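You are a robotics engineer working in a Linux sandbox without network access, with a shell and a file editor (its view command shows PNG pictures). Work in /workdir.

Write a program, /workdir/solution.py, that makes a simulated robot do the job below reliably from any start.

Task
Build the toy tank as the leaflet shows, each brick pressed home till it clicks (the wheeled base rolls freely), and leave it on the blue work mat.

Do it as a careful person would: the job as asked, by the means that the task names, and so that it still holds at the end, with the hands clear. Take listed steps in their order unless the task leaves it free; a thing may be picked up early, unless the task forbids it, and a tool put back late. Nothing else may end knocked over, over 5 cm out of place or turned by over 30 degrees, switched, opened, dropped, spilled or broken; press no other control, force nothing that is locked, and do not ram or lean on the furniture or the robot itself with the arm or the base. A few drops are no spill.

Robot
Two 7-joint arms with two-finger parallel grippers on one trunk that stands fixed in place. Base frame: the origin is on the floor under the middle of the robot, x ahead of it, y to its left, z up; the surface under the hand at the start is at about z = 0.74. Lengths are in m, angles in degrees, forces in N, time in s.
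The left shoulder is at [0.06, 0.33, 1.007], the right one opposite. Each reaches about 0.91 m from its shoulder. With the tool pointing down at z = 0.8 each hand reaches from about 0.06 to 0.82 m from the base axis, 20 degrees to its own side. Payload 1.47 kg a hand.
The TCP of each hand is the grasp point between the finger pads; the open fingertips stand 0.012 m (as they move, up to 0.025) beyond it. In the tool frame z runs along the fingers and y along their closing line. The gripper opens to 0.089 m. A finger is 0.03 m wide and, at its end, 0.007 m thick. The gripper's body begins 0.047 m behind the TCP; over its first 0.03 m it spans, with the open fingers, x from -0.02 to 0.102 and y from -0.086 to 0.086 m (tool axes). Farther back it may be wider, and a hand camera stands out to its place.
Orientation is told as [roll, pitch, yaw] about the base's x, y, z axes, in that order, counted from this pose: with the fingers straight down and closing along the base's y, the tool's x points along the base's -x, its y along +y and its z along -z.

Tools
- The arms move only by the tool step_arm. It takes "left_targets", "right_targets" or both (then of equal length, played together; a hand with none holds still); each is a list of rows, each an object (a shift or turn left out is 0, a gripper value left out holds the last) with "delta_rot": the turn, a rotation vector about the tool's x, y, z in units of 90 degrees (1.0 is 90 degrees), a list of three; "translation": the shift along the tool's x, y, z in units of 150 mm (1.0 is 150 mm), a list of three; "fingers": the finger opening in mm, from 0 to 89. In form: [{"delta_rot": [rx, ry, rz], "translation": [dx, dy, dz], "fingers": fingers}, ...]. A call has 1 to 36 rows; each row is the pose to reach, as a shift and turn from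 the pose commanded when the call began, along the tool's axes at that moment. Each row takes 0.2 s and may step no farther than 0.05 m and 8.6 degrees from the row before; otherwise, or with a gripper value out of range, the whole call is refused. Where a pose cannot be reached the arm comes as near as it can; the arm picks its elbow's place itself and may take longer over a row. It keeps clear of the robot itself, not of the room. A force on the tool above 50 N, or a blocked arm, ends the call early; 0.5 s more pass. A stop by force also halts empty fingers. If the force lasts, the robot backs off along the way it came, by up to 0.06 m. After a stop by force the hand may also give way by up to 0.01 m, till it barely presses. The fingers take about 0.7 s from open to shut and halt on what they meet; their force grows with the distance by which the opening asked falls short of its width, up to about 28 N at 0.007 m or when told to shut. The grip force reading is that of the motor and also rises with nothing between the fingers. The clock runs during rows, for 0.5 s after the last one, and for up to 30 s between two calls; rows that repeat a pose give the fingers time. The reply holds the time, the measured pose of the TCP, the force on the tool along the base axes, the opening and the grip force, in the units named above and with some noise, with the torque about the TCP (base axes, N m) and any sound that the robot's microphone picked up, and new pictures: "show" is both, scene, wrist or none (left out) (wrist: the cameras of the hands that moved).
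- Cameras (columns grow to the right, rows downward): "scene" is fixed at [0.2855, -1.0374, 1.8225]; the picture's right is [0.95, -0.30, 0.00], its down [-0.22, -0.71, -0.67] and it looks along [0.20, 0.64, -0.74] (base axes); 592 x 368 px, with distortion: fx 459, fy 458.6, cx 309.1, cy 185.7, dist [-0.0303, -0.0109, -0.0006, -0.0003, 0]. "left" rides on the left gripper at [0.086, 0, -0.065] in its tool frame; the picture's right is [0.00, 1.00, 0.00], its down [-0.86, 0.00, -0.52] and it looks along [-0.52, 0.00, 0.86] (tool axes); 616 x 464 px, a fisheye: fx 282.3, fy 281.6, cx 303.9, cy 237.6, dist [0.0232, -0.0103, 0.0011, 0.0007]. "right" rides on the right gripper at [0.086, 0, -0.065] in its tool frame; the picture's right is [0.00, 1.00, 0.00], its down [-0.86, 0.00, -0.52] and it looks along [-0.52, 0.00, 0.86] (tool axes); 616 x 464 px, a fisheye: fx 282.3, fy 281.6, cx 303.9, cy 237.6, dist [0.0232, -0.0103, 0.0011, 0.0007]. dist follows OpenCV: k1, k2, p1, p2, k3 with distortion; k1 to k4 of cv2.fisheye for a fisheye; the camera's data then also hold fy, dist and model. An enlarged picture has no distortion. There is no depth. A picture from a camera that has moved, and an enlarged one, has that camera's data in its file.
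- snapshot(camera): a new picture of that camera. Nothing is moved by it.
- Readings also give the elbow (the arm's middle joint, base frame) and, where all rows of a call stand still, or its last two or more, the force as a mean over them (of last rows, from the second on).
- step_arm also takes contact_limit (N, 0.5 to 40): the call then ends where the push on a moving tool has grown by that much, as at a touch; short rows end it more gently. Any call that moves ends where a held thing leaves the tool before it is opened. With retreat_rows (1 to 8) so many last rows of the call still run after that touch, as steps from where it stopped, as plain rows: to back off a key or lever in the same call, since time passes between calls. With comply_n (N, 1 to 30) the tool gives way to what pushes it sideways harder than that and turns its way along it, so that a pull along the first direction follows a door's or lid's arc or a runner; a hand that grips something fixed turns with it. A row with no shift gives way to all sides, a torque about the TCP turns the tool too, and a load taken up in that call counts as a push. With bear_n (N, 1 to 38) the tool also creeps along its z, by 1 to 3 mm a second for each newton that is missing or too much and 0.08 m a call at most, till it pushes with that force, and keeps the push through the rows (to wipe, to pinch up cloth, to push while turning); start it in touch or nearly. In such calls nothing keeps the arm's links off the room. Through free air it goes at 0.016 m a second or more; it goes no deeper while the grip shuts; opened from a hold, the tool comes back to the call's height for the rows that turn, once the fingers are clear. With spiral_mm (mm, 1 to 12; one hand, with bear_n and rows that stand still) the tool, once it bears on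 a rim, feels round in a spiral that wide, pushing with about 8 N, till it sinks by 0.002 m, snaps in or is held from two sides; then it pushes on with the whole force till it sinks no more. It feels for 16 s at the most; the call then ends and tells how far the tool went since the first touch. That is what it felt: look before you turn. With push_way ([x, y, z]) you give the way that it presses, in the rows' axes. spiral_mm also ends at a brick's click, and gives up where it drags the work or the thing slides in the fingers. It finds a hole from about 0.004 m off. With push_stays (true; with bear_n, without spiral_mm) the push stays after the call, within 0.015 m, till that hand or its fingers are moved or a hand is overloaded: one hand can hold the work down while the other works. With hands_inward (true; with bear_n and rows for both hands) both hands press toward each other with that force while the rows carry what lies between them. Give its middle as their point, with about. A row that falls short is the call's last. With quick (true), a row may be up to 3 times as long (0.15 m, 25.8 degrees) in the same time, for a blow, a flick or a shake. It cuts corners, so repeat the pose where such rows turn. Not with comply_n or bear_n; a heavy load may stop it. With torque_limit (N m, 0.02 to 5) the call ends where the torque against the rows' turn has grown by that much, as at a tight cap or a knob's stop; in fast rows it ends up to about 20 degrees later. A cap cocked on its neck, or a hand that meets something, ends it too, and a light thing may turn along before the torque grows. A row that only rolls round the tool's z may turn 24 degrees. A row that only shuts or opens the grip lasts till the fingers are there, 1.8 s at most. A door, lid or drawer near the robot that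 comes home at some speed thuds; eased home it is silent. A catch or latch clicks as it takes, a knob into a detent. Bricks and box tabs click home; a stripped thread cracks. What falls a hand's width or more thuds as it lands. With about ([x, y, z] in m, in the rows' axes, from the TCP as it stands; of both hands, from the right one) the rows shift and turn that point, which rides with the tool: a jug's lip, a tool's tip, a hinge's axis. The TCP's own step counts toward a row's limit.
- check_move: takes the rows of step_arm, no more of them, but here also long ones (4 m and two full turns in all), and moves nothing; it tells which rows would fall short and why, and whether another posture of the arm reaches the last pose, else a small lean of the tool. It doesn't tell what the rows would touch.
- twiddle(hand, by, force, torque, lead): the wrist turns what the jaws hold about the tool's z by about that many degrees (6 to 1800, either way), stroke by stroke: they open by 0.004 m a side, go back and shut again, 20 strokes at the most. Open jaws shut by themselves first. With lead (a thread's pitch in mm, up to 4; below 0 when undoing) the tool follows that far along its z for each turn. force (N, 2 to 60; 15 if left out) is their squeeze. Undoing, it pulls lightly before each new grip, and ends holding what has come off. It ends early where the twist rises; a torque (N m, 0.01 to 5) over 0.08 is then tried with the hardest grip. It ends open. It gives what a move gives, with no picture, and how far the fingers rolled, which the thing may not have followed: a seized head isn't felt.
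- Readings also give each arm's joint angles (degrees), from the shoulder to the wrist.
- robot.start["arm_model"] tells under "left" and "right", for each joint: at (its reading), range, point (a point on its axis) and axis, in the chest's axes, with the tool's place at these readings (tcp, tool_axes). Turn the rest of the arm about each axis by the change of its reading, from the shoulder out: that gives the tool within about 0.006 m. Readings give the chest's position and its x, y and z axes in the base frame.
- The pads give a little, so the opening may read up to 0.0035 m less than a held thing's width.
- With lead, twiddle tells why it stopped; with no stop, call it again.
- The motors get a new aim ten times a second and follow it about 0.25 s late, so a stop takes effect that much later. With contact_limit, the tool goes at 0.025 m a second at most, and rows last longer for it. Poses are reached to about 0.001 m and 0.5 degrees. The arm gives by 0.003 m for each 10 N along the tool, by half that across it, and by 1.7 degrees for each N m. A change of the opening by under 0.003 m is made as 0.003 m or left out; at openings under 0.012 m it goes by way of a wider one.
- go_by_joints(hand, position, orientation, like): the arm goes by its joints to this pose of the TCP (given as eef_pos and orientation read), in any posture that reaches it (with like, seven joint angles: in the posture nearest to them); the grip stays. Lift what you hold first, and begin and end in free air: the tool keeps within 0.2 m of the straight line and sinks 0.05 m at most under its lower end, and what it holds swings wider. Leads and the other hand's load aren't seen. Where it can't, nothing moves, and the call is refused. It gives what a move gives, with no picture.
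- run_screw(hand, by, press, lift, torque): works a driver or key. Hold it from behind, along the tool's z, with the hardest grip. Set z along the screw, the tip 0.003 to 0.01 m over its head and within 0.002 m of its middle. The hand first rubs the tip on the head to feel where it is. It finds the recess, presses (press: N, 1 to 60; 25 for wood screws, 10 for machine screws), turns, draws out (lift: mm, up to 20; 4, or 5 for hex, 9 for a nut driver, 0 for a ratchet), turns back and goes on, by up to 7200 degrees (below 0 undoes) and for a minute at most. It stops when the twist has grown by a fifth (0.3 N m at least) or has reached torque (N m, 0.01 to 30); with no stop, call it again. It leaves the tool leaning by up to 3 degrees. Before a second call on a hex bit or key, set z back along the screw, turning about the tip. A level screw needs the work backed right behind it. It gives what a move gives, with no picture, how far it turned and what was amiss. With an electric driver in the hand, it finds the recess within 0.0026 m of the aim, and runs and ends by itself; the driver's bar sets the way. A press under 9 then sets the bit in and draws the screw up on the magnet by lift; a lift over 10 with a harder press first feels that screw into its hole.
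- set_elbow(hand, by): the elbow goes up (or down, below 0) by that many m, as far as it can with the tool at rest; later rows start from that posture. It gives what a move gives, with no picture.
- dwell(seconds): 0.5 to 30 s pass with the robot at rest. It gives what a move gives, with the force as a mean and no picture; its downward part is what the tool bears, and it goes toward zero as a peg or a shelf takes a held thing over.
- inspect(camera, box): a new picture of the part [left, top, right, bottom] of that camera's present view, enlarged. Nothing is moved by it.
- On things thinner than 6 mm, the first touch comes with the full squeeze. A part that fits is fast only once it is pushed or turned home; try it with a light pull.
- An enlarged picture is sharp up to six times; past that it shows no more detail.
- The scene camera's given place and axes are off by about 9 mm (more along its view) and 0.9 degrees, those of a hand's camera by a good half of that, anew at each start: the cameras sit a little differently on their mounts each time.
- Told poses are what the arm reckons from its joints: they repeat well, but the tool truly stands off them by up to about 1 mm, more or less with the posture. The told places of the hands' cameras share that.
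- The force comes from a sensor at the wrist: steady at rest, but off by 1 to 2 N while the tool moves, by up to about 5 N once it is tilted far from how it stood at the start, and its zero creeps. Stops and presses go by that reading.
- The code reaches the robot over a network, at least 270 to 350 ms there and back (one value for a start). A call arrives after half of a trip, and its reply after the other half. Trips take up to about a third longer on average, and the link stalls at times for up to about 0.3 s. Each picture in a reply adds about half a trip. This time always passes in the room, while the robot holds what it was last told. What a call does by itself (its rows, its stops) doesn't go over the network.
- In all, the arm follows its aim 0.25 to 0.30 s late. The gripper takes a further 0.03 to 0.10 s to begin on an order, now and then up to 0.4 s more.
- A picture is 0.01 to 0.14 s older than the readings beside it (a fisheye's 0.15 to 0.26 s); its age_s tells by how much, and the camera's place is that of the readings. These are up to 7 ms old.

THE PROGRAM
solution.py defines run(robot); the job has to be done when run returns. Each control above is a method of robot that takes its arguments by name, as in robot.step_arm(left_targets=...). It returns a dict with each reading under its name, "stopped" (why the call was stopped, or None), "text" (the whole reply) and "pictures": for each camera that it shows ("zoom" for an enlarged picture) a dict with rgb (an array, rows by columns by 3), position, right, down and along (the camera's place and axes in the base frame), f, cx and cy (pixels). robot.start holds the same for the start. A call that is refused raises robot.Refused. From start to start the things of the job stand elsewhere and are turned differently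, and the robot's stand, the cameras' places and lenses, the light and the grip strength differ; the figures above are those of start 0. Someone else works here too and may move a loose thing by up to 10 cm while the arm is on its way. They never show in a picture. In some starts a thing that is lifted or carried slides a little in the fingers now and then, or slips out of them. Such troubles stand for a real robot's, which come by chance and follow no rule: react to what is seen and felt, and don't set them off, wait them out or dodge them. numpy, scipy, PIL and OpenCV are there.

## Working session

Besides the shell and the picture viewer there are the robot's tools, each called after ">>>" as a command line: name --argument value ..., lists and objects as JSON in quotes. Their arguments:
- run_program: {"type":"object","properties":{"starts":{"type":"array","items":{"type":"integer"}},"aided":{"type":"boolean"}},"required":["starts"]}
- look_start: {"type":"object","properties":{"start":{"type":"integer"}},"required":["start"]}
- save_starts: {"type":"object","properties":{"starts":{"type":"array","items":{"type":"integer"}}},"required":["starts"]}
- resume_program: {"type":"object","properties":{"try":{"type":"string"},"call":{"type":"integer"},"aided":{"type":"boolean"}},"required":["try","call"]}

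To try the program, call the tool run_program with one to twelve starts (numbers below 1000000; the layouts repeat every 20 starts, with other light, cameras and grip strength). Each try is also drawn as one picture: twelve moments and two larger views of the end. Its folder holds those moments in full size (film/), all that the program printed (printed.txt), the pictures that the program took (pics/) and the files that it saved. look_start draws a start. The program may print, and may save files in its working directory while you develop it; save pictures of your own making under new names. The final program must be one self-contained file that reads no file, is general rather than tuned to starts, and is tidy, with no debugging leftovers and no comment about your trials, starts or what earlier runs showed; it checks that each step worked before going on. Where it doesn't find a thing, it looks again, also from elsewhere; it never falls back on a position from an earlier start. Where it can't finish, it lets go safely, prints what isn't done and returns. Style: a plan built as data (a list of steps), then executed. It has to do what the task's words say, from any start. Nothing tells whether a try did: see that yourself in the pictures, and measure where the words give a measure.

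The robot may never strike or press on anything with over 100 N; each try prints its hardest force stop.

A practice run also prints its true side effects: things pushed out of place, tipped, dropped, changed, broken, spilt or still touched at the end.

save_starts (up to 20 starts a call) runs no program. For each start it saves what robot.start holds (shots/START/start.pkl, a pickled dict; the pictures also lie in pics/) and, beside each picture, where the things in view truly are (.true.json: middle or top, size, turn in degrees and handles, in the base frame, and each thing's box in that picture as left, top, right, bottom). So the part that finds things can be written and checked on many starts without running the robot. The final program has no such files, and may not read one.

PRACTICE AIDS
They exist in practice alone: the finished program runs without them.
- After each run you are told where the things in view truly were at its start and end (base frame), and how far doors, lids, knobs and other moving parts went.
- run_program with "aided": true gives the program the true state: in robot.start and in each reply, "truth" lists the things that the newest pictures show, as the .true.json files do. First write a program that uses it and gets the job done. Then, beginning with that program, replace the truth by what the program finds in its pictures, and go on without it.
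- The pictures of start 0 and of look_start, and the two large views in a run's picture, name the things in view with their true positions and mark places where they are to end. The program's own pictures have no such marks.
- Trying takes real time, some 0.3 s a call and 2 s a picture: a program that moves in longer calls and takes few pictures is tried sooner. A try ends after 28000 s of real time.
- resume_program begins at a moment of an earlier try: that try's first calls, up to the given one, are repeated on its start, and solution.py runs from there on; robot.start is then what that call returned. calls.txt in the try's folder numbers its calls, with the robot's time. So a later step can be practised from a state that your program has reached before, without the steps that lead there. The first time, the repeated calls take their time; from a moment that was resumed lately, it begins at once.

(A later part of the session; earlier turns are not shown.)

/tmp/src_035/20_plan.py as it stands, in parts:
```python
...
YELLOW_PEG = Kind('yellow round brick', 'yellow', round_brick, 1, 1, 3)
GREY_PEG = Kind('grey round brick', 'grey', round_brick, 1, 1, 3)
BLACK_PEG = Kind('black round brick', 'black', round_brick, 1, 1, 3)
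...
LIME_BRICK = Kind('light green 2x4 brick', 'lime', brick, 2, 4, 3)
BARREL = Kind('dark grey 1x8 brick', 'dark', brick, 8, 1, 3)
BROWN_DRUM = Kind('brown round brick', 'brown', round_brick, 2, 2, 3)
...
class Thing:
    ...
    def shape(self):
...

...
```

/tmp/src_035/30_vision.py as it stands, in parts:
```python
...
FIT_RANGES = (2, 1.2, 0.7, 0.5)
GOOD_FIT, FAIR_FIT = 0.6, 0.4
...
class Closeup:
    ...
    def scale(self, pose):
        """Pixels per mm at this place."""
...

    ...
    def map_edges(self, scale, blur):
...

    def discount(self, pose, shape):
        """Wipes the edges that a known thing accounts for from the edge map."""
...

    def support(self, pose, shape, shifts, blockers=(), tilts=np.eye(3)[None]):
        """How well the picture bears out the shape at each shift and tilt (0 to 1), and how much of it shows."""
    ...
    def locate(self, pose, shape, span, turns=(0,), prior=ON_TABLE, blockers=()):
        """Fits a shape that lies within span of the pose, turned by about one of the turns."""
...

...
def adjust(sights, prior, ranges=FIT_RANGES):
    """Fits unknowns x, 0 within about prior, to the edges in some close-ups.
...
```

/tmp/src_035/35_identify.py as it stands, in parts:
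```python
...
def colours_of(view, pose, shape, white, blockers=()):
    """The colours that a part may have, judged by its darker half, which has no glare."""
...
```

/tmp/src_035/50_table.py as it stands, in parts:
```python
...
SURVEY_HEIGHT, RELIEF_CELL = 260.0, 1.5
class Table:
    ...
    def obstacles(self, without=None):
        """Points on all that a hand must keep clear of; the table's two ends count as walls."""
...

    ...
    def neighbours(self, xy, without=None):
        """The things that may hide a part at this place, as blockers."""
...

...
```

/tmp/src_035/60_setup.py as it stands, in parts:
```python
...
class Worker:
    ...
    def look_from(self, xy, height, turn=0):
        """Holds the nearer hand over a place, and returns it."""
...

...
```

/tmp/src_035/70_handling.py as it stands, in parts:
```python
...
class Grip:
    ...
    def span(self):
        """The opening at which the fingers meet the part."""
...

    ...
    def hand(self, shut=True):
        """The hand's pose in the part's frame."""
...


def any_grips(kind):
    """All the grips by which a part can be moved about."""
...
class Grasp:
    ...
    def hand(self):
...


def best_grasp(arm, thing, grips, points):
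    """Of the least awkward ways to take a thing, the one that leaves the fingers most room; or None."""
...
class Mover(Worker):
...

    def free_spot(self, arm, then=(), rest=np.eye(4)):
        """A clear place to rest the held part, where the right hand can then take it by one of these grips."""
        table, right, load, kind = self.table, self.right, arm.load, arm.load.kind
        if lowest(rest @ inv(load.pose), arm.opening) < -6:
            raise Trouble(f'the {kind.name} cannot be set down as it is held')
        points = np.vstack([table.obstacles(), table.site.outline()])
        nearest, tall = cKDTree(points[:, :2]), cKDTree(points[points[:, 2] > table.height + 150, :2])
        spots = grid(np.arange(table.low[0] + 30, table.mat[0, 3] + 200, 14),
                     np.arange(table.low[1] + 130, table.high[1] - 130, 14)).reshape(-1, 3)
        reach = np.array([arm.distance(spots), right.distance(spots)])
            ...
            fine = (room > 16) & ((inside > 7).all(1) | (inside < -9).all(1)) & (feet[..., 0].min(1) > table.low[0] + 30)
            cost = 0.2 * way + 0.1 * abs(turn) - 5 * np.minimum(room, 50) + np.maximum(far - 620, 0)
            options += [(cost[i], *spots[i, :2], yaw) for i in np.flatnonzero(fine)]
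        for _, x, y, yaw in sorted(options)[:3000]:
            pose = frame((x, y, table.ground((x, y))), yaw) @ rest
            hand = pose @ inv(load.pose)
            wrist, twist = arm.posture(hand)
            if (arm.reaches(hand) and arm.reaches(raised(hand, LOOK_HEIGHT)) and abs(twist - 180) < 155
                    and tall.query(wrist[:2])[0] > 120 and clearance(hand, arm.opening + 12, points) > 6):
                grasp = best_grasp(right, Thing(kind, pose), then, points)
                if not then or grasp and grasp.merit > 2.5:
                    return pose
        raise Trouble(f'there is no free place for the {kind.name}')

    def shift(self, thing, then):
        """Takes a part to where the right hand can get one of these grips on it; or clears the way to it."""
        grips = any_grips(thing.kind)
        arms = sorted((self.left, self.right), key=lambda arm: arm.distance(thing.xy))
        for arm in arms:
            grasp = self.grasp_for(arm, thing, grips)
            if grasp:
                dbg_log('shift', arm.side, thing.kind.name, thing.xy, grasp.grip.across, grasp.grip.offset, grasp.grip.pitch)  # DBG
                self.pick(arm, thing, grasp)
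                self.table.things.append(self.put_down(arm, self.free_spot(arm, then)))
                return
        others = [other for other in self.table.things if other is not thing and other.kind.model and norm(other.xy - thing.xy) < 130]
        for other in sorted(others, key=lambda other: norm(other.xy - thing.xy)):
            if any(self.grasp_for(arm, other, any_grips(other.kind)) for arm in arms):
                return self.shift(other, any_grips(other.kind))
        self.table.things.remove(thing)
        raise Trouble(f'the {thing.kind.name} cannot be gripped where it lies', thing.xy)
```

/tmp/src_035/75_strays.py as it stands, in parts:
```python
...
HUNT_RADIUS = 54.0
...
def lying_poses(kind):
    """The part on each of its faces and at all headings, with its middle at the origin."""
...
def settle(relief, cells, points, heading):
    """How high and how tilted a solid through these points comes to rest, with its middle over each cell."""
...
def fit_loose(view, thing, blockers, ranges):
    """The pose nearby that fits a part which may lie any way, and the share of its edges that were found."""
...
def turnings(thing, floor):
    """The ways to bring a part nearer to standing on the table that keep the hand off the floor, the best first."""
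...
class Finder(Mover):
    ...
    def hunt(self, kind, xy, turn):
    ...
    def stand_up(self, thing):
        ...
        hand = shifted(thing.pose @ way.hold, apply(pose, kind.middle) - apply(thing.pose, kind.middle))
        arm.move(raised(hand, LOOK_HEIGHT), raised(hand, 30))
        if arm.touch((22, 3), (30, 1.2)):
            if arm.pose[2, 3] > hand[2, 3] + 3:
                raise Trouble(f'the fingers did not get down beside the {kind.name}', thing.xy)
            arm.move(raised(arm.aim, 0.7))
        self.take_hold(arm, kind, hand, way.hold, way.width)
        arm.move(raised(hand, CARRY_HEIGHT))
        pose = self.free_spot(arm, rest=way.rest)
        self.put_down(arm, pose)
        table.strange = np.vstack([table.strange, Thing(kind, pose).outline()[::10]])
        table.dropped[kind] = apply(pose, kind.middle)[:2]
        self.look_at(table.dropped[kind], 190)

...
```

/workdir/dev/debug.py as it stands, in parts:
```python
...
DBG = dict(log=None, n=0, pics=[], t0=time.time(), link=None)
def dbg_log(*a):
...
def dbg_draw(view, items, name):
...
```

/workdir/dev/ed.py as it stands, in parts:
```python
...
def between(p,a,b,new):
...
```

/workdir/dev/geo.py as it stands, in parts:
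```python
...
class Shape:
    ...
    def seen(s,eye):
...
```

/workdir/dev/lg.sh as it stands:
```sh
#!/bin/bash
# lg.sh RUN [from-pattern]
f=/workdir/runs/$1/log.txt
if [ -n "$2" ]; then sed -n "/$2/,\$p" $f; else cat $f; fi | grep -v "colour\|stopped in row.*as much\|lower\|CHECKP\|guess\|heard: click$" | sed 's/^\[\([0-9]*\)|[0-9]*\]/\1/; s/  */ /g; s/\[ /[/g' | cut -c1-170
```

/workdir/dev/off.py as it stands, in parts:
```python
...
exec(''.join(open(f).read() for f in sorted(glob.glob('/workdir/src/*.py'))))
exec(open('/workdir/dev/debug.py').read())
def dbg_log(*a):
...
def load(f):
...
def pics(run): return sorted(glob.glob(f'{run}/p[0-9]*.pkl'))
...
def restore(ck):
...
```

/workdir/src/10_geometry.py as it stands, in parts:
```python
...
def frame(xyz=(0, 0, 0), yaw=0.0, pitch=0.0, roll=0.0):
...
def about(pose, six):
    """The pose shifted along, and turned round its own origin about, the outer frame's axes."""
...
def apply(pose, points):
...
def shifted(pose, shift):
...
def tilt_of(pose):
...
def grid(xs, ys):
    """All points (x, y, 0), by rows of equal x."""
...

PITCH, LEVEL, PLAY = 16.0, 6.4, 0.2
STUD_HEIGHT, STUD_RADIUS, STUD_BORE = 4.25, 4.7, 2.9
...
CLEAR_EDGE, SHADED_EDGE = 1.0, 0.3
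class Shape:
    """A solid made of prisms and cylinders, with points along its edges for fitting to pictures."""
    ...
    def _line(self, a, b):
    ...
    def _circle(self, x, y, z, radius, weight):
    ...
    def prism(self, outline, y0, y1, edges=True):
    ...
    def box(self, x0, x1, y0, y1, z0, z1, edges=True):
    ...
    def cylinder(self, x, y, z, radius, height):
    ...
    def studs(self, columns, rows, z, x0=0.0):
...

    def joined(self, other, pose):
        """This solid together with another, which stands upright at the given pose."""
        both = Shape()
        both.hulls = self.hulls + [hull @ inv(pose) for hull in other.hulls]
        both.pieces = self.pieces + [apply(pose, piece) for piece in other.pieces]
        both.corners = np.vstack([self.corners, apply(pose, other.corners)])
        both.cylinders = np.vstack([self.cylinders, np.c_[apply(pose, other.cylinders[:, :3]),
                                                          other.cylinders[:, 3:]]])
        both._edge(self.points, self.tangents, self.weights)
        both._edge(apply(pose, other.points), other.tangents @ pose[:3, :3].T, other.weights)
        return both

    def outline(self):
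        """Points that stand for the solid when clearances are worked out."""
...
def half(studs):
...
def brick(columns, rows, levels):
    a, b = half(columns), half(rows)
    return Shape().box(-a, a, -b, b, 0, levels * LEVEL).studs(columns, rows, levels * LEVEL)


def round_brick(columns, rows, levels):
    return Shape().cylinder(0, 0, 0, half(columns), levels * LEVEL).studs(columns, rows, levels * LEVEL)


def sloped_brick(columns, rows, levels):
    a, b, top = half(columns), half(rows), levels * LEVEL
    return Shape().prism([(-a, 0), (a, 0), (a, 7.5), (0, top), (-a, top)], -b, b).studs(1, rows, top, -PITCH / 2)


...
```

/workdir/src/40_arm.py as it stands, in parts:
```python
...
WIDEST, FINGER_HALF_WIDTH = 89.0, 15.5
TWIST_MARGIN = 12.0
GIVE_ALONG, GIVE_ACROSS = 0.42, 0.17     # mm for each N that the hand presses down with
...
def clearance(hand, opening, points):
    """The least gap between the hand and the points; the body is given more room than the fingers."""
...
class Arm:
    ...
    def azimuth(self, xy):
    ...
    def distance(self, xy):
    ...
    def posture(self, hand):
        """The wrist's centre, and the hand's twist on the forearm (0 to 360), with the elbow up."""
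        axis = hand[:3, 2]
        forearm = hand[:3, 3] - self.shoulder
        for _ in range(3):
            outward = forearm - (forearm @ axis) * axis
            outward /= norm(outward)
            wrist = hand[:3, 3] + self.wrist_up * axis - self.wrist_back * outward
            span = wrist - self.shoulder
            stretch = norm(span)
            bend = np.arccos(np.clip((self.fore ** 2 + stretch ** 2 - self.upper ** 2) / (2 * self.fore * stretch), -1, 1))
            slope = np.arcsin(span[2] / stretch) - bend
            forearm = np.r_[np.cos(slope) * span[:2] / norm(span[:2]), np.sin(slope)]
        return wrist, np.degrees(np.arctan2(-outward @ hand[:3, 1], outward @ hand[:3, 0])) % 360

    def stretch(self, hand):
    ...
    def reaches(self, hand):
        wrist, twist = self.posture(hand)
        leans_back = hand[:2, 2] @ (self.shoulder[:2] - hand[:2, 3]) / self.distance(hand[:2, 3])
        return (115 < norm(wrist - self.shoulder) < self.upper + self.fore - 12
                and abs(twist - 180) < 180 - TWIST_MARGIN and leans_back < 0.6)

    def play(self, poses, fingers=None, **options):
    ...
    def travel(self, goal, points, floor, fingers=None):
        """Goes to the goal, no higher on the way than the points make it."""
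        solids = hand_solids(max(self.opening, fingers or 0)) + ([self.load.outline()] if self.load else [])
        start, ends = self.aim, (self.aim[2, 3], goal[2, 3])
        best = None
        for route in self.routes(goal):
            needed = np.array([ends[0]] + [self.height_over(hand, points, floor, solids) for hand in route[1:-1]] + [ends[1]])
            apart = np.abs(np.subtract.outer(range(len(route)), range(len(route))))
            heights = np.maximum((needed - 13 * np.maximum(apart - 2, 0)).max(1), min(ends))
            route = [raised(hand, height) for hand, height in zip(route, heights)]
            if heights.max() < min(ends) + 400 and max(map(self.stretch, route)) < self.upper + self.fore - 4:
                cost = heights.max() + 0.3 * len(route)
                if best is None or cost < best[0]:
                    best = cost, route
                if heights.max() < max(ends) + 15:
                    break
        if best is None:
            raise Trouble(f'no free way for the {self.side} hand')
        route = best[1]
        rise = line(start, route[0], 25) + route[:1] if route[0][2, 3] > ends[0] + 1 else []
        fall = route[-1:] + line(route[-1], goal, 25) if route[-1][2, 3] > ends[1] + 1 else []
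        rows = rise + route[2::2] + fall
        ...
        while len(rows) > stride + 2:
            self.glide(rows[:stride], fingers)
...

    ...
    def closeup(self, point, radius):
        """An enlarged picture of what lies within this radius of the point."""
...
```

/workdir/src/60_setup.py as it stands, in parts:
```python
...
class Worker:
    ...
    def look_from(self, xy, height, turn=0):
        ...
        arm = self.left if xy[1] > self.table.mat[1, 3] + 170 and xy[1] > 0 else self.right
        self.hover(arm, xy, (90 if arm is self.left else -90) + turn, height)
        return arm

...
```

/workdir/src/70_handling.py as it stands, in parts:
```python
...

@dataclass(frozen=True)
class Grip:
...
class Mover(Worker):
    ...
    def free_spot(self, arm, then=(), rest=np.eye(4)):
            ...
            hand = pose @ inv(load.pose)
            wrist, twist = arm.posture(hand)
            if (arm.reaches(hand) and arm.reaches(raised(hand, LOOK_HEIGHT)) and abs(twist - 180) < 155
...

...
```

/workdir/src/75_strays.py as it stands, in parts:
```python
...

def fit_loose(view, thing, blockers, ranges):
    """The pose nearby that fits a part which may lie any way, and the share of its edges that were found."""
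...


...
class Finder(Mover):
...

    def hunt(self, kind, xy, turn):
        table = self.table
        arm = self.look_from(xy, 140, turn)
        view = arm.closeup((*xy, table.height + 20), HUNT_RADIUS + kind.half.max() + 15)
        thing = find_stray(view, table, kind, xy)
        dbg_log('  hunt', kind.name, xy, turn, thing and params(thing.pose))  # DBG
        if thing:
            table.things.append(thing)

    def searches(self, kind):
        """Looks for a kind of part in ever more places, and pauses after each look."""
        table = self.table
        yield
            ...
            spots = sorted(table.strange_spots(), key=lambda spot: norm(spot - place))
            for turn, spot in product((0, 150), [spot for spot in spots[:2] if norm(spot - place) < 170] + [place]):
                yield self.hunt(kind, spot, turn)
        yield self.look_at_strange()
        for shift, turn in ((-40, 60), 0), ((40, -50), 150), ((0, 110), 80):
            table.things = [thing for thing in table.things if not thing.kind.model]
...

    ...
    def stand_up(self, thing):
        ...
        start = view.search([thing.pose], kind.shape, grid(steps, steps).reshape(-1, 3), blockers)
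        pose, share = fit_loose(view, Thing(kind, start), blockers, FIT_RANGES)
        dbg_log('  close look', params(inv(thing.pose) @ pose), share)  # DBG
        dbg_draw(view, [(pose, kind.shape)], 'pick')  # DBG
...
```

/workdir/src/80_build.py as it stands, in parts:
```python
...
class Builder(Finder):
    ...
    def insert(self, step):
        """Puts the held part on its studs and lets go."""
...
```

View /workdir/runs/037_start31/film.png

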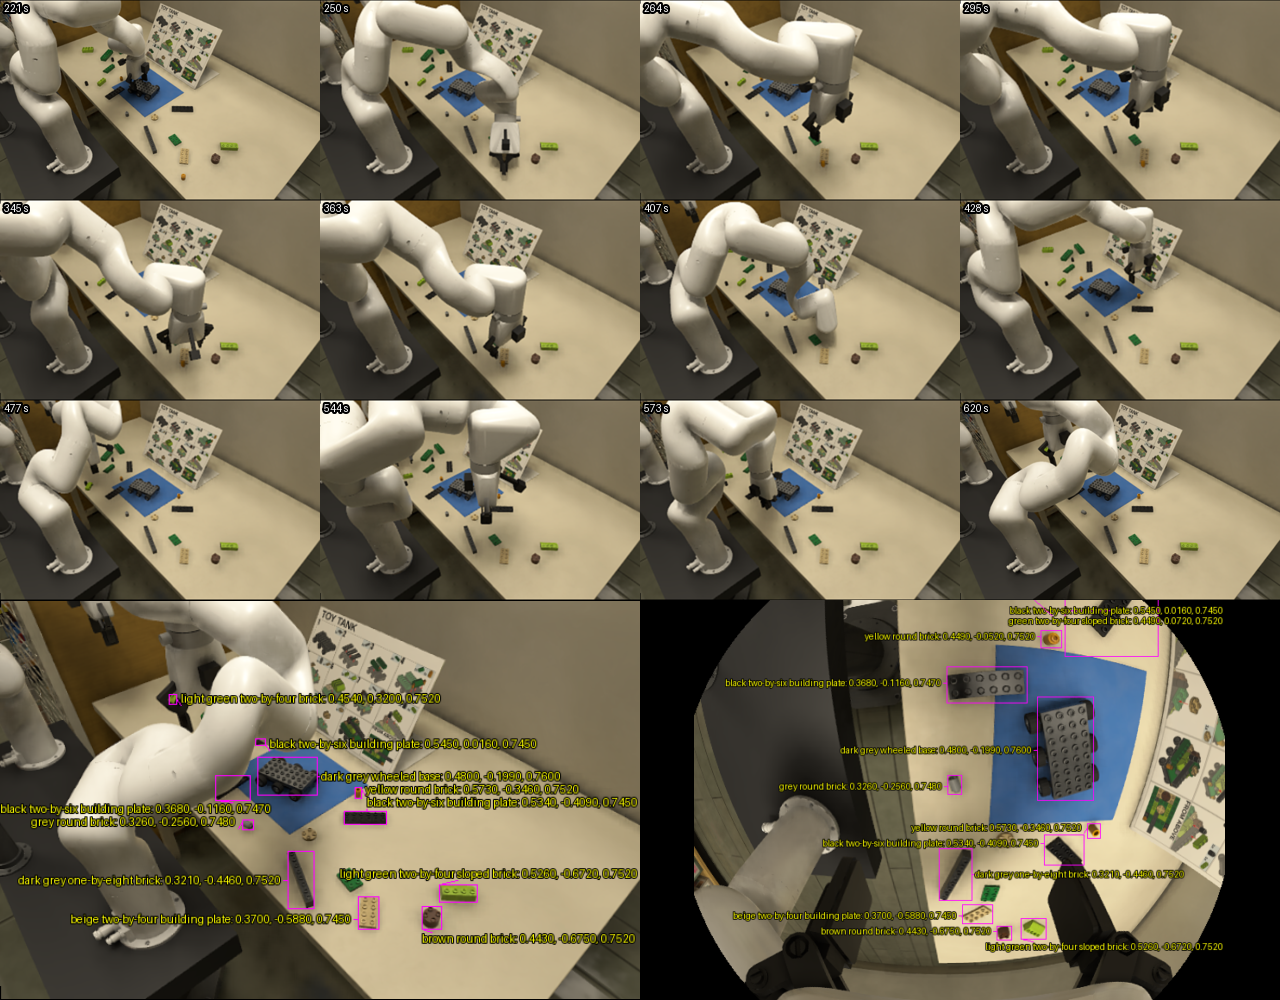

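```bash
cd /workdir; cat > /tmp/a.py <<'EOF'
exec(open('/workdir/dev/off.py').read())
w,n=restore('runs/035_start31/ck143.pkl')
def bend(a,hand):
    wrist=a.posture(hand)[0]; span=wrist-a.shoulder; st=norm(span)
    b=np.arccos(np.clip((a.fore**2+st**2-a.upper**2)/(2*a.fore*st),-1,1)); sl=np.arcsin(span[2]/st)-b
    f=np.r_[np.cos(sl)*span[:2]/norm(span[:2]),np.sin(sl)]
    return np.degrees(np.arccos(-f@hand[:3,2]))
last=None
for f in pics('/workdir/runs/037_start31'):
    d=load(f); a=getattr(w,d['side'])
    if last!=d['t']: print(d['t'],d['side'],d['hand'][:3,3].round(),'tilt %.0f'%tilt_of(d['hand']),d['joints'],'model bend %.0f twist %.0f'%(bend(a,d['hand']),a.posture(d['hand'])[1]), '%.0f'%(180+a.roll_sign*d['joints'][6]))
    last=d['t']
import itertools
E=[]
for f in glob.glob('/workdir/runs/035_*/p[0-9]*.pkl'):
    d=pickle.load(open(f,'rb')); a=getattr(w,d['side']); E.append((d['joints'][5],bend(a,d['hand']),d['joints'][4],a.posture(d['hand'])[1]-180-a.roll_sign*d['joints'][6]))
E=np.array(E); print(E.min(0),E.max(0),np.percentile(E[:,0]-E[:,1],[0,5,50,95,100]))
EOF
python /tmp/a.py
```

```text
229.7 right [ 307. -648.  825.] tilt 0 [-33.9, 1.3, -18.3, 141.8, 0.9, 36.9, -8.1] model bend 50 twist 188 188
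265.6 right [ 319. -635. 1000.] tilt 0 [-19.3, -16.3, -27.4, 126.3, -8.0, 68.6, -132.7] model bend 81 twist 320 313
270.3 right [ 335. -622.  880.] tilt 0 [-17.5, -6.7, -29.0, 138.8, -4.4, 47.4, -133.1] model bend 60 twist 317 313
279.3 right [ 322. -610.  829.] tilt 29 [-25.4, 4.8, -35.2, 138.6, 39.2, 53.9, -44.9] model bend 63 twist 215 225
290.2 right [ 348. -603. 1000.] tilt 0 [-9.7, -17.9, -30.2, 127.1, -9.5, 68.7, -125.3] model bend 81 twist 314 305
293.6 right [ 348. -603. 1000.] tilt 0 [-9.7, -17.9, -30.2, 127.1, -9.5, 68.7, -125.3] model bend 81 twist 313 305
298.4 right [ 332. -616.  880.] tilt 0 [-10.0, -9.1, -36.2, 140.4, -7.3, 47.1, -130.8] model bend 60 twist 316 311
302.3 right [ 348. -603.  880.] tilt 0 [-8.5, -8.2, -34.6, 139.7, -6.3, 47.1, -128.6] model bend 60 twist 313 309
312.8 right [ 332. -616.  880.] tilt 0 [-26.6, -7.5, -19.7, 140.0, -3.2, 47.2, 75.9] model bend 60 twist 107 104
354.0 right [ 339. -612. 1000.] tilt 0 [-7.4, -18.4, -33.8, 126.8, -11.1, 69.1, -125.7] model bend 81 twist 315 306
357.6 right [ 348. -603. 1000.] tilt 0 [-6.7, -18.2, -32.7, 126.9, -10.7, 69.0, -124.1] model bend 81 twist 313 304
363.0 right [ 334. -618.  880.] tilt 0 [-6.7, -8.4, -39.5, 139.4, -7.0, 47.5, -131.1] model bend 60 twist 317 311
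367.0 right [ 348. -603.  880.] tilt 0 [-5.5, -8.5, -37.7, 139.6, -6.8, 47.4, -128.3] model bend 60 twist 314 308
377.5 right [ 334. -618.  880.] tilt 0 [-24.2, -7.2, -22.0, 139.7, -3.7, 46.9, 76.3] model bend 60 twist 106 104
388.2 right [ 352. -596.  837.] tilt 9 [-14.4, -1.2, -31.5, 141.9, 12.7, 40.9, -106.8] model bend 54 twist 284 287
413.7 right [ 571. -349.  931.] tilt 0 [14.4, 10.0, -17.6, 111.4, 3.6, 58.9, -94.6] model bend 72 twist 272 275
418.4 right [ 574. -346.  880.] tilt 0 [13.8, 14.4, -16.5, 114.5, 5.4, 51.6, -95.4] model bend 64 twist 272 275
423.3 right [ 412. -338.  881.] tilt 0 [14.0, -15.9, -15.3, 148.1, -5.6, 47.6, -87.3] model bend 60 twist 272 267
428.4 right [ 570. -350.  881.] tilt 0 [13.1, 14.0, -16.3, 115.0, 5.1, 51.9, -95.7] model bend 65 twist 272 276
440.1 right [ 575. -346.  880.] tilt 0 [30.5, 16.8, -34.5, 114.1, 11.9, 52.4, 109.7] model bend 64 twist 62 70
450.9 right [361.  -6. 822.] tilt 0 [39.0, 8.2, 8.0, 133.5, -1.5, 38.5, -60.3] model bend 51 twist 242 240
482.1 right [ 340.   -9. 1000.] tilt 0 [0.7, 55.7, 95.8, 90.7, 124.7, -94.5, -175.5] model bend 81 twist 221 356
497.2 left [290.   5. 879.] tilt 0 [24.9, -7.0, 29.5, 139.2, 4.5, 47.4, -38.7] model bend 60 twist 145 141
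516.6 left [315. -14. 823.] tilt 20 [27.5, 21.0, 27.1, 115.7, -8.2, 66.1, 8.1] model bend 78 twist 181 188
548.3 left [333.  84. 930.] tilt 0 [15.7, -19.1, 24.7, 140.8, 9.6, 57.0, -56.3] model bend 69 twist 132 124
559.9 right [ 331. -275.  826.] tilt 0 [-55.0, 14.8, 74.8, 137.7, 158.1, -40.3, -158.9] model bend 50 twist 184 339
[ 34.3  47.  -21.9 -14.1] [87.   98.33 21.2  13.23] [-12.93 -12.82 -12.67 -11.28 -10.1 ]
```

```bash
cd /workdir; python - <<'EOF'
import sys; sys.path.insert(0,'dev'); from ed import *
# wrist bend
sub('40_arm.py','''        """The wrist's centre, and the hand's twist on the forearm (0 to 360), with the elbow up."""''',
'''        """With the elbow up: the wrist's centre, the hand's twist on the forearm (0 to 360), and how far
        the wrist is from being straight (0 to 1), which is where it may turn over."""''')
sub('40_arm.py','''        return wrist, np.degrees(np.arctan2(-outward @ hand[:3, 1], outward @ hand[:3, 0])) % 360
''','''        _, aside, upward = axis @ frame(yaw=self.azimuth(wrist), pitch=FOREARM_CRANK - np.degrees(slope))[:3, :3]
        twist = np.degrees(np.arctan2(-outward @ hand[:3, 1], outward @ hand[:3, 0])) % 360
        return wrist, twist, upward + 0.3 * abs(aside)
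''')
sub('40_arm.py','''        wrist, twist = self.posture(hand)
        leans_back = hand[:2, 2] @ (self.shoulder[:2] - hand[:2, 3]) / self.distance(hand[:2, 3])
        return (115 < norm(wrist - self.shoulder) < self.upper + self.fore - 12
                and abs(twist - 180) < 180 - TWIST_MARGIN and leans_back < 0.6)
''','''        wrist, twist, bent = self.posture(hand)
        return (115 < norm(wrist - self.shoulder) < self.upper + self.fore - 12
                and abs(twist - 180) < 180 - TWIST_MARGIN and bent > 0.3)

    def passes(self, hand):
        """Whether the hand can go through this pose on its way."""
        wrist, _, bent = self.posture(hand)
        return norm(wrist - self.shoulder) < self.upper + self.fore - 4 and bent > 0.2
''')
sub('40_arm.py','max(map(self.stretch, route)) < self.upper + self.fore - 4:','all(map(self.passes, route[1:])):')
sub('40_arm.py','TWIST_MARGIN = 12.0','TWIST_MARGIN, FOREARM_CRANK = 12.0, 12.7')
sub('70_handling.py','wrist, twist = arm.posture(hand)','wrist, twist, _ = arm.posture(hand)')
# undersides
sub('10_geometry.py','''    def joined(self''','''    def hollow(self, a, b, circular=False):
        """Adds the inner rim of the walls to the underside, whose half sizes are given."""
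        a, b = a - WALL, b - WALL
        if circular:
            self._circle(0, 0, 0, a, CLEAR_EDGE)
        else:
            for side in (-1, 1):
                self._line((-a, side * b, 0), (a, side * b, 0))
                self._line((side * a, -b, 0), (side * a, b, 0))
        return self

    def joined(self''')
sub('10_geometry.py','PITCH, LEVEL, PLAY = 16.0, 6.4, 0.2','PITCH, LEVEL, PLAY, WALL = 16.0, 6.4, 0.2, 3.0')
sub('10_geometry.py','''    a, b = half(columns), half(rows)
    return Shape().box(-a, a, -b, b, 0, levels * LEVEL).studs(columns, rows, levels * LEVEL)''','''    a, b, top = half(columns), half(rows), levels * LEVEL
    return Shape().box(-a, a, -b, b, 0, top).studs(columns, rows, top).hollow(a, b)''')
sub('10_geometry.py','''    return Shape().cylinder(0, 0, 0, half(columns), levels * LEVEL).studs(columns, rows, levels * LEVEL)''','''    radius, top = half(columns), levels * LEVEL
    return Shape().cylinder(0, 0, 0, radius, top).studs(columns, rows, top).hollow(radius, radius, circular=True)''')
sub('10_geometry.py','''    return Shape().prism([(-a, 0), (a, 0), (a, 7.5), (0, top), (-a, top)], -b, b).studs(1, rows, top, -PITCH / 2)''',
'''    outline = [(-a, 0), (a, 0), (a, 7.5), (0, top), (-a, top)]
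    return Shape().prism(outline, -b, b).studs(1, rows, top, -PITCH / 2).hollow(a, b)''')
# two views
between('75_strays.py','def fit_loose(','@dataclass','''def fit_loose(views, thing, blockers, prior, ranges=FIT_RANGES):
    """The pose nearby that fits a part which may lie any way, and the share of its edges that were found."""
    middle, back = thing.pose @ frame(thing.kind.middle), frame(-thing.kind.middle)
    sights = [(view, thing.shape, blockers, lambda x, camera=view.camera: (camera, about(middle, x) @ back)) for view in views]
    x, share = adjust(sights, prior, ranges)
    return Thing(thing.kind, about(middle, x) @ back), share


def stray_guesses(views, table, kind, xy):
    """For each way that a part may lie near a place, where the edges bear that out best; the likeliest first."""
    span = int((HUNT_RADIUS + 75) / RELIEF_CELL)
    relief = table.relief(xy - span * RELIEF_CELL, 2 * span + 1)
    cells = grid(range(-span, span), range(-span, span)).reshape(-1, 3)[:, :2].astype(int)
    cells = cells[norm(cells, axis=1) < HUNT_RADIUS / RELIEF_CELL]
    guesses = []
    for face, heading in lying_poses(kind):
        heights, tilts = settle(relief, cells + span, apply(face, kind.shape.outline()), heading)
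        pose = shifted(heading @ face, (*xy, np.median(heights)))
        origins = np.c_[xy + cells * RELIEF_CELL, heights] + tilts @ (heading @ face)[:3, 3]
        supports = [view.support(pose, kind.shape, origins - pose[:3, 3], tilts=tilts) for view in views]
        scores = sum((score - 0.15) * shown ** 0.5 for score, shown in supports)
        best = scores.argmax()
        pose[:3, :3], pose[:3, 3] = tilts[best] @ pose[:3, :3], origins[best]
        guesses.append((scores[best], Thing(kind, pose)))
    return [guess for _, guess in sorted(guesses, key=lambda guess: -guess[0])]


def find_stray(views, table, kind, xy):
    """A part of this kind that has come to rest any way up, on the table or on known things, near a place; or None."""
    for view in views:
        view.map_edges(view.scale(frame((*xy, table.height + 20))), 0.7)
        for thing in table.things:
            pose, share = view.locate(thing.pose, thing.shape, 8)
            if share > 0.5:
                thing.pose = pose
                view.discount(pose, thing.shape)
    blockers = table.neighbours(xy)
    found, best = None, 0
    for guess in stray_guesses(views, table, kind, xy)[:30]:
        guess, _ = fit_loose(views, guess, blockers, (5, 5, 3, 8, 8, 8), (3, 2, 2, 1.2, 1.2, 0.7))
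        shares = np.array([fit_loose([view], guess, blockers, (0.3, 0.3, 0.1, 0.3, 0.3, 0.3), (0.7, 0.5))[1] for view in views])
        fresh, shown = np.transpose([np.hstack(view.support(guess.pose, kind.shape, np.zeros((1, 3)), blockers)) for view in views])
        merit = (shares - 0.5) @ shown
        dbg_log('    stray merit %.0f' % merit, shares, fresh, shown.round(), apply(guess.pose, kind.middle), guess.pose[2, :3])  # DBG
        if merit > best and shares.min() > FAIR_FIT and shares.max() > GOOD_FIT and fresh.max() > 0.2:
            if any(kind.colour in [*colours_of(view, guess.pose, kind.shape, table.white, blockers), None] for view in views):
                found, best = guess, merit
    for view in views: dbg_draw(view, [(found.pose, kind.shape)] if found else [], 'stray%d' % views.index(view))  # DBG
    return found


''')
between('75_strays.py','    def hunt(','    def searches','''    def hunt(self, kind, xy, turn):
        """Looks from two sides for a part that may lie any way."""
        table = self.table
        views = [self.look_from(xy, 140, side).closeup((*xy, table.height + 20), HUNT_RADIUS + kind.half.max() + 15)
                 for side in (turn, turn + 120)]
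        dbg_hunt(table, kind, xy)  # DBG
        thing = find_stray(views, table, kind, xy)
        dbg_log('  hunt', DBG['n'], kind.name, xy, turn, thing and apply(thing.pose, kind.middle), thing and thing.pose[2, :3])  # DBG
        if thing:
            table.things.append(thing)

''')
sub('75_strays.py','for turn, spot in product((0, 150),','for turn, spot in product((0, 60),')
sub('75_strays.py','((-40, 60), 0), ((40, -50), 150), ((0, 110), 80):','((-40, 60), 0), ((40, -50), 60), ((0, 110), 30):') if False else None
sub('75_strays.py','((-40, 60), 0), ((40, -50), 150), ((0, 110), 80):','((-40, 60), 0), ((40, -50), 60), ((0, 110), 30):')
sub('75_strays.py','''        pose, share = fit_loose(view, Thing(kind, start), blockers, FIT_RANGES)
''','''        seen, share = fit_loose([view], Thing(kind, start), blockers, (5, 5, 0.8, 3, 3, 3))
        pose = seen.pose
''')
sub('60_setup.py',"(90 if arm is self.left else -90) + turn, height)","(90 + turn) * (1 if arm is self.left else -1), height)")
s=open('dev/debug.py').read()
s+='''def dbg_hunt(table, kind, xy):
    pickle.dump(dict(table={**table.__dict__, 'things': [(t.kind.name, t.pose) for t in table.things], 'stock': len(table.stock), 'dropped': {}, 'site': None}, kind=kind.name, xy=xy, n=DBG['n']), open('h%03d.pkl' % DBG['n'], 'wb'))
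'''
open('dev/debug.py','w').write(s)
EOF
cat > /tmp/a.py <<'EOF'
exec(open('/workdir/dev/off.py').read())
w,n=restore('runs/035_start31/ck143.pkl')
E=[]
for f in glob.glob('/workdir/runs/03[57]_*/p[0-9]*.pkl'):
    d=pickle.load(open(f,'rb')); a=getattr(w,d['side']); j5,j6=np.radians(d['joints'][4:6]); E.append((np.sin(j6)*(np.cos(j5)+0.3*abs(np.sin(j5))),a.posture(d['hand'])[2],tilt_of(d['hand'])))
E=np.array(E); print(E.min(0),E.max(0),np.percentile(E[:,0]-E[:,1],[0,1,5,50,95,99,100])); print(E[E[:,2]>15])
a=w.right
for dist in (280,400,550,700,800):
    print(dist,[ '%.2f'%a.posture(frame((60+dist,-330,770),180,p))[2]+'*'*a.reaches(frame((60+dist,-330,770),180,p)) for p in (-24,0,12,24,36,50)],['%.2f'%a.posture(frame((60+dist,-330,770),90,p))[2]+'*'*a.reaches(frame((60+dist,-330,770),90,p)) for p in (30,50,62,70)])
EOF
python /tmp/a.py
```

```text
[0.32 0.57 0.  ] [ 1.04  1.   29.3 ] [-0.61 -0.   -0.    0.01  0.05  0.05  0.06]
[[ 0.94  0.92 20.32]
 [ 0.78  0.78 29.3 ]]Traceback (most recent call last):
  File "/tmp/a.py", line 9, in <module>
    print(dist,[ '%.2f'%a.posture(frame((60+dist,-330,770),180,p))[2]+'*'*a.reaches(frame((60+dist,-330,770),180,p)) for p in (-24,0,12,24,36,50)],['%.2f'%a.posture(frame((60+dist,-330,770),90,p))[2]+'*'*a.reaches(frame((60+dist,-330,770),90,p)) for p in (30,50,62,70)])
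                                                                      ~~~^~~~~~~~~~~~~~~~~~~~~~~~~~~~~~~~~~~~~~~~~~~
TypeError: can't multiply sequence by non-int of type 'numpy.bool'
```

```bash
cd /workdir; sed -i "s/'\*'\*a.reaches(\(frame((60+dist,-330,770),[0-9]*,p)\))/'*'*int(a.reaches(\1))/g" /tmp/a.py; python /tmp/a.py | tail -5
cat > /tmp/tests.py <<'EOF'
TESTS = [(GREY_PEG, 0, 50, (0, 90)), (YELLOW_PEG, 50, 25, (0, 0)), (BLACK_PEG, 50, 25, (0, 0)), (BARREL, 55, 40, (0, 0)), (BROWN_DRUM, 58, 40, (0, 0)), (LIME_BRICK, 58, 60, (0, 0))]
EOF
python dev/build.py runs/035_start31/ck143.pkl dev/t_drop.py /tmp/tests.py
```

```text
280 ['0.79*', '0.38*', '0.07', '-0.37', '-0.25', '-0.61'] ['0.61*', '0.76*', '0.83*', '0.87*']
400 ['0.87*', '0.45*', '0.13', '-0.24', '-0.63', '-0.55'] ['0.65*', '0.76*', '0.80*', '0.81*']
550 ['0.98*', '0.64*', '0.34*', '-0.01', '-0.38', '-0.35'] ['0.77*', '0.81*', '0.79*', '0.76*']
700 ['0.98', '0.90*', '0.63*', '0.29', '-0.07', '-0.46'] ['0.97*', '0.90', '0.79', '0.71']
800 ['0.98', '0.98', '0.90', '0.61*', '0.22', '-0.19'] ['1.01', '0.89', '0.78', '0.69']
```

>>> resume_program --try "035_start31" --call 143

```text
start 31: the program ran to its end; ended at 445 s after 117 calls; force stops 0; side effects: none; picture: runs/038_start31/film.png
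truly, at the start (base frame, m): blue work mat top [0.5, -0.2, 0.742], turned -90.0 degrees; dark grey wheeled base middle [0.564, -0.53, 0.758], turned -167.0 degrees; black two-by-six building plate middle [0.545, 0.016, 0.745], turned 56.0 degrees; black two-by-six building plate middle [0.368, -0.116, 0.747], turned 6.0 degrees; black two-by-six building plate middle [0.534, -0.409, 0.745], turned 137.0 degrees; green two-by-six brick middle [0.6, 0.202, 0.752], turned 79.0 degrees; green two-by-six brick middle [0.509, 0.191, 0.752], turned -149.0 degrees; yellow round brick middle [0.449, -0.052, 0.752], turned -163.0 degrees; yellow round brick middle [0.306, -0.648, 0.752], turned 117.0 degrees; green two-by-four sloped brick middle [0.449, 0.072, 0.752], turned 108.0 degrees; beige two-by-four building plate middle [0.37, -0.588, 0.745], turned 42.0 degrees; grey round brick middle [0.33, -0.275, 0.752], turned 164.0 degrees; light green two-by-four sloped brick middle [0.526, -0.672, 0.752], turned 45.0 degrees; light green two-by-four brick middle [0.454, 0.32, 0.752], turned 143.0 degrees; brown round brick middle [0.443, -0.675, 0.752], turned -173.0 degrees; dark grey one-by-eight brick middle [0.321, -0.446, 0.752], turned 68.0 degrees
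truly, at the end (base frame, m): blue work mat top [0.5, -0.2, 0.742], turned -90.0 degrees; dark grey wheeled base middle [0.48, -0.199, 0.76], turned -73.0 degrees; black two-by-six building plate middle [0.545, 0.016, 0.745], turned 56.0 degrees; black two-by-six building plate middle [0.368, -0.116, 0.747], turned 6.0 degrees; black two-by-six building plate middle [0.534, -0.409, 0.745], turned 137.0 degrees; green two-by-six brick middle [0.6, 0.202, 0.752], turned 79.0 degrees; green two-by-six brick middle [0.509, 0.191, 0.752], turned -149.0 degrees; yellow round brick middle [0.449, -0.052, 0.752], turned -163.0 degrees; yellow round brick middle [0.306, -0.648, 0.752], turned 117.0 degrees; green two-by-four sloped brick middle [0.449, 0.072, 0.752], turned 108.0 degrees; beige two-by-four building plate middle [0.37, -0.588, 0.745], turned 42.0 degrees; grey round brick middle [0.344, -0.275, 0.748], turned 108.0 degrees; light green two-by-four sloped brick middle [0.526, -0.672, 0.752], turned 45.0 degrees; light green two-by-four brick middle [0.454, 0.32, 0.752], turned 143.0 degrees; brown round brick middle [0.443, -0.675, 0.752], turned -173.0 degrees; dark grey one-by-eight brick middle [0.321, -0.446, 0.752], turned 68.0 degrees
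```

```bash
cd /workdir; dev/lg.sh 038_start31 | grep -v "elbow\|reply\|  stray\| stray " | head -60; ls runs/038_start31 | grep -v "^p.*pkl" | tr '\n' ' '
```

```text
223 TEST grey round brick 0 50 (0, 90)
223 fetch grey round brick [330.61 -275.57] 180 31.60 7.97
227 close look grey round brick [-0.5 -1.18 -0.04 0.01 -0.04 3. ] 0.76
233 table touch True -0.17 [0. 0. 0.7]
237 gripped 15.60 15.60 28.10 [-0.58 0.37 0.03 -0.2 -0.2 -0.3 ]
245 TROUBLE TEST the held thing left the tool
246 LOST grey round brick [333.4 -193.5 820.8] after 9.50 [3.4 82.1 50.2] to tank 146.61
251 found 3 ('beige round plate', array([411.07, -365.74, 740.25]), np.float64(-0.4))
251 found 3 None
251 found 4 None
251 found 5 None
262 hunt 7 grey round brick [343.24 -276.94] 0 [341.69 -275.31 748.48] [-1. -0. 0.01]
262 TROUBLE the grey round brick cannot be gripped as it lies
277 found 9 ('beige round plate', array([410.92, -365.83, 740.18]), np.float64(-0.4))
277 found 9 None
277 found 10 None
277 found 11 None
277 found 12 None
282 found 14 ('beige round plate', array([410.88, -366.08, 740.26]), np.float64(-0.5))
282 found 14 None
282 found 15 None
292 hunt 17 grey round brick [343.4 -277.38] 0 [341.52 -275.72 748.09] [-1. 0. -0.01]
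292 TROUBLE the grey round brick cannot be gripped as it lies
307 found 19 ('beige round plate', array([410.79, -365.97, 740.18]), np.float64(-0.5))
307 found 19 None
307 found 20 None
311 found 22 ('beige round plate', array([410.94, -366.12, 740.25]), np.float64(-0.5))
311 found 22 None
311 found 23 None
311 found 24 None
322 hunt 26 grey round brick [343.61 -277.6 ] 0 [341.09 -275.78 748.38] [-1. -0. -0.01]
322 TROUBLE the grey round brick cannot be gripped as it lies
336 found 28 ('beige round plate', array([410.96, -365.61, 740.17]), np.float64(-0.5))
336 found 28 None
336 found 29 None
336 found 30 None
336 found 31 None
342 found 33 ('beige round plate', array([411.07, -365.71, 740.25]), np.float64(-0.4))
342 found 33 None
342 found 34 None
352 hunt 36 grey round brick [343.02 -277.38] 0 [341.42 -275.5 748.41] [-1. 0. 0.02]
352 TROUBLE the grey round brick cannot be gripped as it lies
367 found 38 ('beige round plate', array([411.26, -365.44, 740.19]), np.float64(-0.4))
367 found 38 None
367 found 39 None
367 found 40 None
367 found 41 None
367 found 42 None
373 found 44 ('beige round plate', array([410.49, -365.93, 740.22]), np.float64(-0.5))
373 found 44 None
373 found 45 None
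383 hunt 47 grey round brick [342.48 -277.58] 0 [341.66 -275.4 748.37] [-1. 0. -0.01]
383 TROUBLE the grey round brick cannot be gripped as it lies
398 found 49 ('beige round plate', array([411.42, -365.74, 740.16]), np.float64(-0.4))
398 found 49 None
398 found 50 None
398 found 51 None
398 found 52 None
398 found 53 None
404 found 55 ('beige round plate', array([411.18, -365.8 , 740.25]), np.float64(-0.5))
calls.txt film film.png h007.pkl h017.pkl h026.pkl h036.pkl h047.pkl h058.pkl h067.pkl log.txt o005.jpg o012.jpg o015.jpg o020.jpg o024.jpg o031.jpg o034.jpg o042.jpg o045.jpg o053.jpg o056.jpg o062.jpg o065.jpg pics printed.txt solution.py v001_pick.jpg v007_stray0.jpg v007_stray1.jpg v017_stray0.jpg v017_stray1.jpg v026_stray0.jpg v026_stray1.jpg v036_stray0.jpg v036_stray1.jpg v047_stray0.jpg v047_stray1.jpg v058_stray0.jpg v058_stray1.jpg v067_stray0.jpg v067_stray1.jpg 
```

```bash
cd /workdir; python - <<'EOF'
import sys; sys.path.insert(0,'dev'); from ed import *
sub('75_strays.py','''        if thing:
            table.things.append(thing)

    def searches''','''        if thing:
            table.things.append(thing)
            table.strange = table.strange[cKDTree(thing.outline()[:, :2]).query(table.strange[:, :2])[0] > 30]

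    def searches''')
sub('70_handling.py','''    def free_spot(self, arm, then=(), rest=np.eye(4)):
        """A clear place to rest the held part, where the right hand can then take it by one of these grips."""''',
'''    def free_spot(self, arm, suits=lambda pose: True, rest=np.eye(4)):
        """A clear place that suits, at which the held part can be set down in its resting pose."""''')
sub('70_handling.py','''                    and tall.query(wrist[:2])[0] > 120 and clearance(hand, arm.opening + 12, points) > 6):
                grasp = best_grasp(right, Thing(kind, pose), then, points)
                if not then or grasp and grasp.merit > 2.5:
                    return pose
''','''                    and tall.query(wrist[:2])[0] > 120 and clearance(hand, arm.opening + 12, points) > 6 and suits(pose)):
                return pose
''')
sub('70_handling.py','''        grips = any_grips(thing.kind)
        arms = sorted(''','''        def suits(pose):
            points = np.vstack([self.table.obstacles(), self.table.site.outline()])
            later = best_grasp(self.right, Thing(thing.kind, pose), then, points)
            return later and later.merit > 2.5

        grips = any_grips(thing.kind)
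        arms = sorted(''')
sub('70_handling.py','self.free_spot(arm, then)','self.free_spot(arm, suits)')
sub('75_strays.py','''        pose = self.free_spot(arm, rest=way.rest)
''','''        later = turnings(Thing(kind, way.rest), 0)[:1]
        pose = self.free_spot(arm, lambda pose: all(self.right.reaches(pose @ then.hold) for then in later), way.rest)
''')
EOF
python dev/build.py runs/035_start31/ck143.pkl dev/t_drop.py /tmp/tests.py
```

```text
(no output)
```

>>> resume_program --try "035_start31" --call 143

```text
start 31: the program ran to its end; ended at 517 s after 144 calls; force stops 0; side effects: none; picture: runs/039_start31/film.png
truly, at the start (base frame, m): blue work mat top [0.5, -0.2, 0.742], turned -90.0 degrees; dark grey wheeled base middle [0.564, -0.53, 0.758], turned -167.0 degrees; black two-by-six building plate middle [0.545, 0.016, 0.745], turned 56.0 degrees; black two-by-six building plate middle [0.368, -0.116, 0.747], turned 6.0 degrees; black two-by-six building plate middle [0.534, -0.409, 0.745], turned 137.0 degrees; green two-by-six brick middle [0.6, 0.202, 0.752], turned 79.0 degrees; green two-by-six brick middle [0.509, 0.191, 0.752], turned -149.0 degrees; yellow round brick middle [0.449, -0.052, 0.752], turned -163.0 degrees; yellow round brick middle [0.306, -0.648, 0.752], turned 117.0 degrees; green two-by-four sloped brick middle [0.449, 0.072, 0.752], turned 108.0 degrees; beige two-by-four building plate middle [0.37, -0.588, 0.745], turned 42.0 degrees; grey round brick middle [0.33, -0.275, 0.752], turned 164.0 degrees; light green two-by-four sloped brick middle [0.526, -0.672, 0.752], turned 45.0 degrees; light green two-by-four brick middle [0.454, 0.32, 0.752], turned 143.0 degrees; brown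 round brick middle [0.443, -0.675, 0.752], turned -173.0 degrees; dark grey one-by-eight brick middle [0.321, -0.446, 0.752], turned 68.0 degrees
truly, at the end (base frame, m): blue work mat top [0.5, -0.2, 0.742], turned -90.0 degrees; dark grey wheeled base middle [0.48, -0.199, 0.76], turned -73.0 degrees; black two-by-six building plate middle [0.545, 0.016, 0.745], turned 56.0 degrees; black two-by-six building plate middle [0.368, -0.116, 0.747], turned 6.0 degrees; black two-by-six building plate middle [0.534, -0.409, 0.745], turned 137.0 degrees; green two-by-six brick middle [0.6, 0.202, 0.752], turned 79.0 degrees; green two-by-six brick middle [0.509, 0.191, 0.752], turned -149.0 degrees; yellow round brick middle [0.449, -0.052, 0.752], turned -163.0 degrees; yellow round brick middle [0.304, -0.648, 0.752], turned 117.0 degrees; green two-by-four sloped brick middle [0.449, 0.072, 0.752], turned 108.0 degrees; beige two-by-four building plate middle [0.37, -0.588, 0.745], turned 42.0 degrees; grey round brick middle [0.36, -0.269, 0.752], turned -163.0 degrees; light green two-by-four sloped brick middle [0.526, -0.672, 0.752], turned 45.0 degrees; light green two-by-four brick middle [0.454, 0.32, 0.752], turned 143.0 degrees; brown round brick middle [0.443, -0.675, 0.752], turned -173.0 degrees; dark grey one-by-eight brick middle [0.321, -0.446, 0.752], turned 68.0 degrees
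```

```bash
cd /workdir; cat > dev/lt.sh <<'EOF'
#!/bin/bash
# lt.sh RUN [pattern]: short log of a recovery test
/workdir/dev/lg.sh "$@" | grep -v "elbow\|reply.*stopped in\| stray \|found\|table touch\|TROUBLE TEST" | awk '{k=$0; sub(/^[0-9]* /,"",k); if (k!=p) print; p=k}'
EOF
chmod +x dev/lt.sh; dev/lt.sh 039_start31 | head -40
```

```text
223 TEST grey round brick 0 50 (0, 90)
223 fetch grey round brick [330.61 -275.57] 180 31.60 7.97
227 close look grey round brick [-0.61 -1.09 -0.04 0.02 -0.04 3. ] 0.79
236 gripped 15.60 15.60 28.20 [0.19 0.3 0.43 0.3 -0.1 -0.1 ]
246 LOST grey round brick [332. -180.3 820.5] after 9.60 [2.7 95.3 49.6] to tank 149.07
262 hunt 7 grey round brick [333.34 -283.07] 0 [333.1 -277.73 748.68] [-1. -0. 0.]
262 stand up right grey round brick 15.60 -0.38 pick [333.09 -291.21 770.36 15.68 -15.7 88.95] put [19. 0. 27.85 -0. 60. -0. ] up [-0.17 -0. 0.98]
271 close look [0.07 -0.07 -0.52 1.13 0.74 0. ] 0.76
279 gripped 15.60 15.60 28.00 [0.35 0.23 0.12 -0.09 -0. -0.23]
300 TROUBLE no free way for the right hand
316 TEST DONE grey round brick [360.64 -268.92 740.32]
316 TEST yellow round brick 50 25 (0, 0)
316 fetch yellow round brick [306.68 -647.95] 0 31.60 7.95
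323 close look yellow round brick [0.07 1.25 0.08 -0.04 0.04 -3. ] 0.75
333 gripped 15.60 15.60 27.50 [0.04 0.03 -0.37 0.1 -0.1 -0.3 ]
334 TROUBLE no free way for the right hand
349 TEST DONE yellow round brick [304.67 -647.49 740.27]
349 TEST black round brick 50 25 (0, 0)
349 fetch black round brick [296.72 34.71] 0 31.60 7.98
356 close look black round brick [-0.26 0.79 -0.13 0.01 -0.04 0. ] 0.75
365 gripped 15.60 15.60 27.60 [0.34 0.02 -0.27 -0.1 -0. 0. ]
377 LOST black round brick [320.3 29.1 786. ] after 11.30 [23.9 -4.5 16.5] to tank 278.21
407 hunt 17 black round brick [384.38 37.07] 0 [383.89 33.36 748.74] [-1. -0. 0.03]
407 stand up right black round brick 15.60 -0.38 pick [375.18 42.83 770.79 -7.6 -17.31 -46.96] put [19. 0. 27.85 -0. 60. -0. ] up [-0.17 -0. 0.98]
424 close look [0.36 -0.37 0.3 -0.64 0.41 0. ] 0.67
433 gripped 15.60 15.60 28.30 [0.22 0.29 0.07 -0.08 0.17 0.07]
451 reply right right hand out of reach, approached as far as the arm can: row 15 (row 15: the arm would meet the other arm; short by 0.0 m and 4.0 degrees)
451 joints [-78.6 -79.3 116.6 63.6 17. 102.2 120.6] [356.2 85.3 797.8 -53.68 40.12 95.7 ] twist 37.81 [49. -34.1 1037.9]
462 reply right right hand out of reach, approached as far as the arm can: row 1 (row 1: the arm would meet the other arm; short by 0.031 m and 5.0 degrees)
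462 joints [-76.5 -101.7 77.9 61. 49.2 118.6 102.5] [355.4 76.3 823.2 -52.66 41.67 93.38] twist 37.80 [43. -37.1 958. ]
462 TROUBLE the right hand fell short
465 reply right right hand out of reach, approached as far as the arm can: row 1 (row 1: the arm would meet the other arm; short by 0.018 m and 0.0 degrees)
465 joints [-76.5 -101.7 77.9 61. 49.1 118.6 102.5] [355.7 76. 823.1 -52.66 41.67 93.38] twist 37.80 [43. -37.1 958. ]
468 reply right right hand out of reach, approached as far as the arm can: row 1 (row 1: the arm would meet the other arm; short by 0.018 m and 0.0 degrees)
468 joints [-76.5 -101.7 77.9 61.1 49. 118.7 102.4] [355.5 76.1 823.9 -52.66 41.67 93.38] twist 37.83 [43. -36.9 959.3]
470 reply right right hand out of reach, approached as far as the arm can: row 1 (row 1: the arm would meet the other arm; short by 0.018 m and 0.0 degrees)
470 joints [-76.5 -101.7 77.9 61.1 49. 118.7 102.4] [355.5 76.1 824. -52.66 41.67 93.38] twist 37.83 [43. -36.9 959.3]
472 reply right right hand out of reach, approached as far as the arm can: row 1 (row 1: the arm would meet the other arm; short by 0.039 m and 7.0 degrees)
472 joints [-76.5 -101.7 77.9 61.1 49. 118.7 102.4] [355.5 76.1 824. -52.66 41.67 93.38] twist 37.83 [43. -36.9 959.3]
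472 TROUBLE the right hand fell short
```

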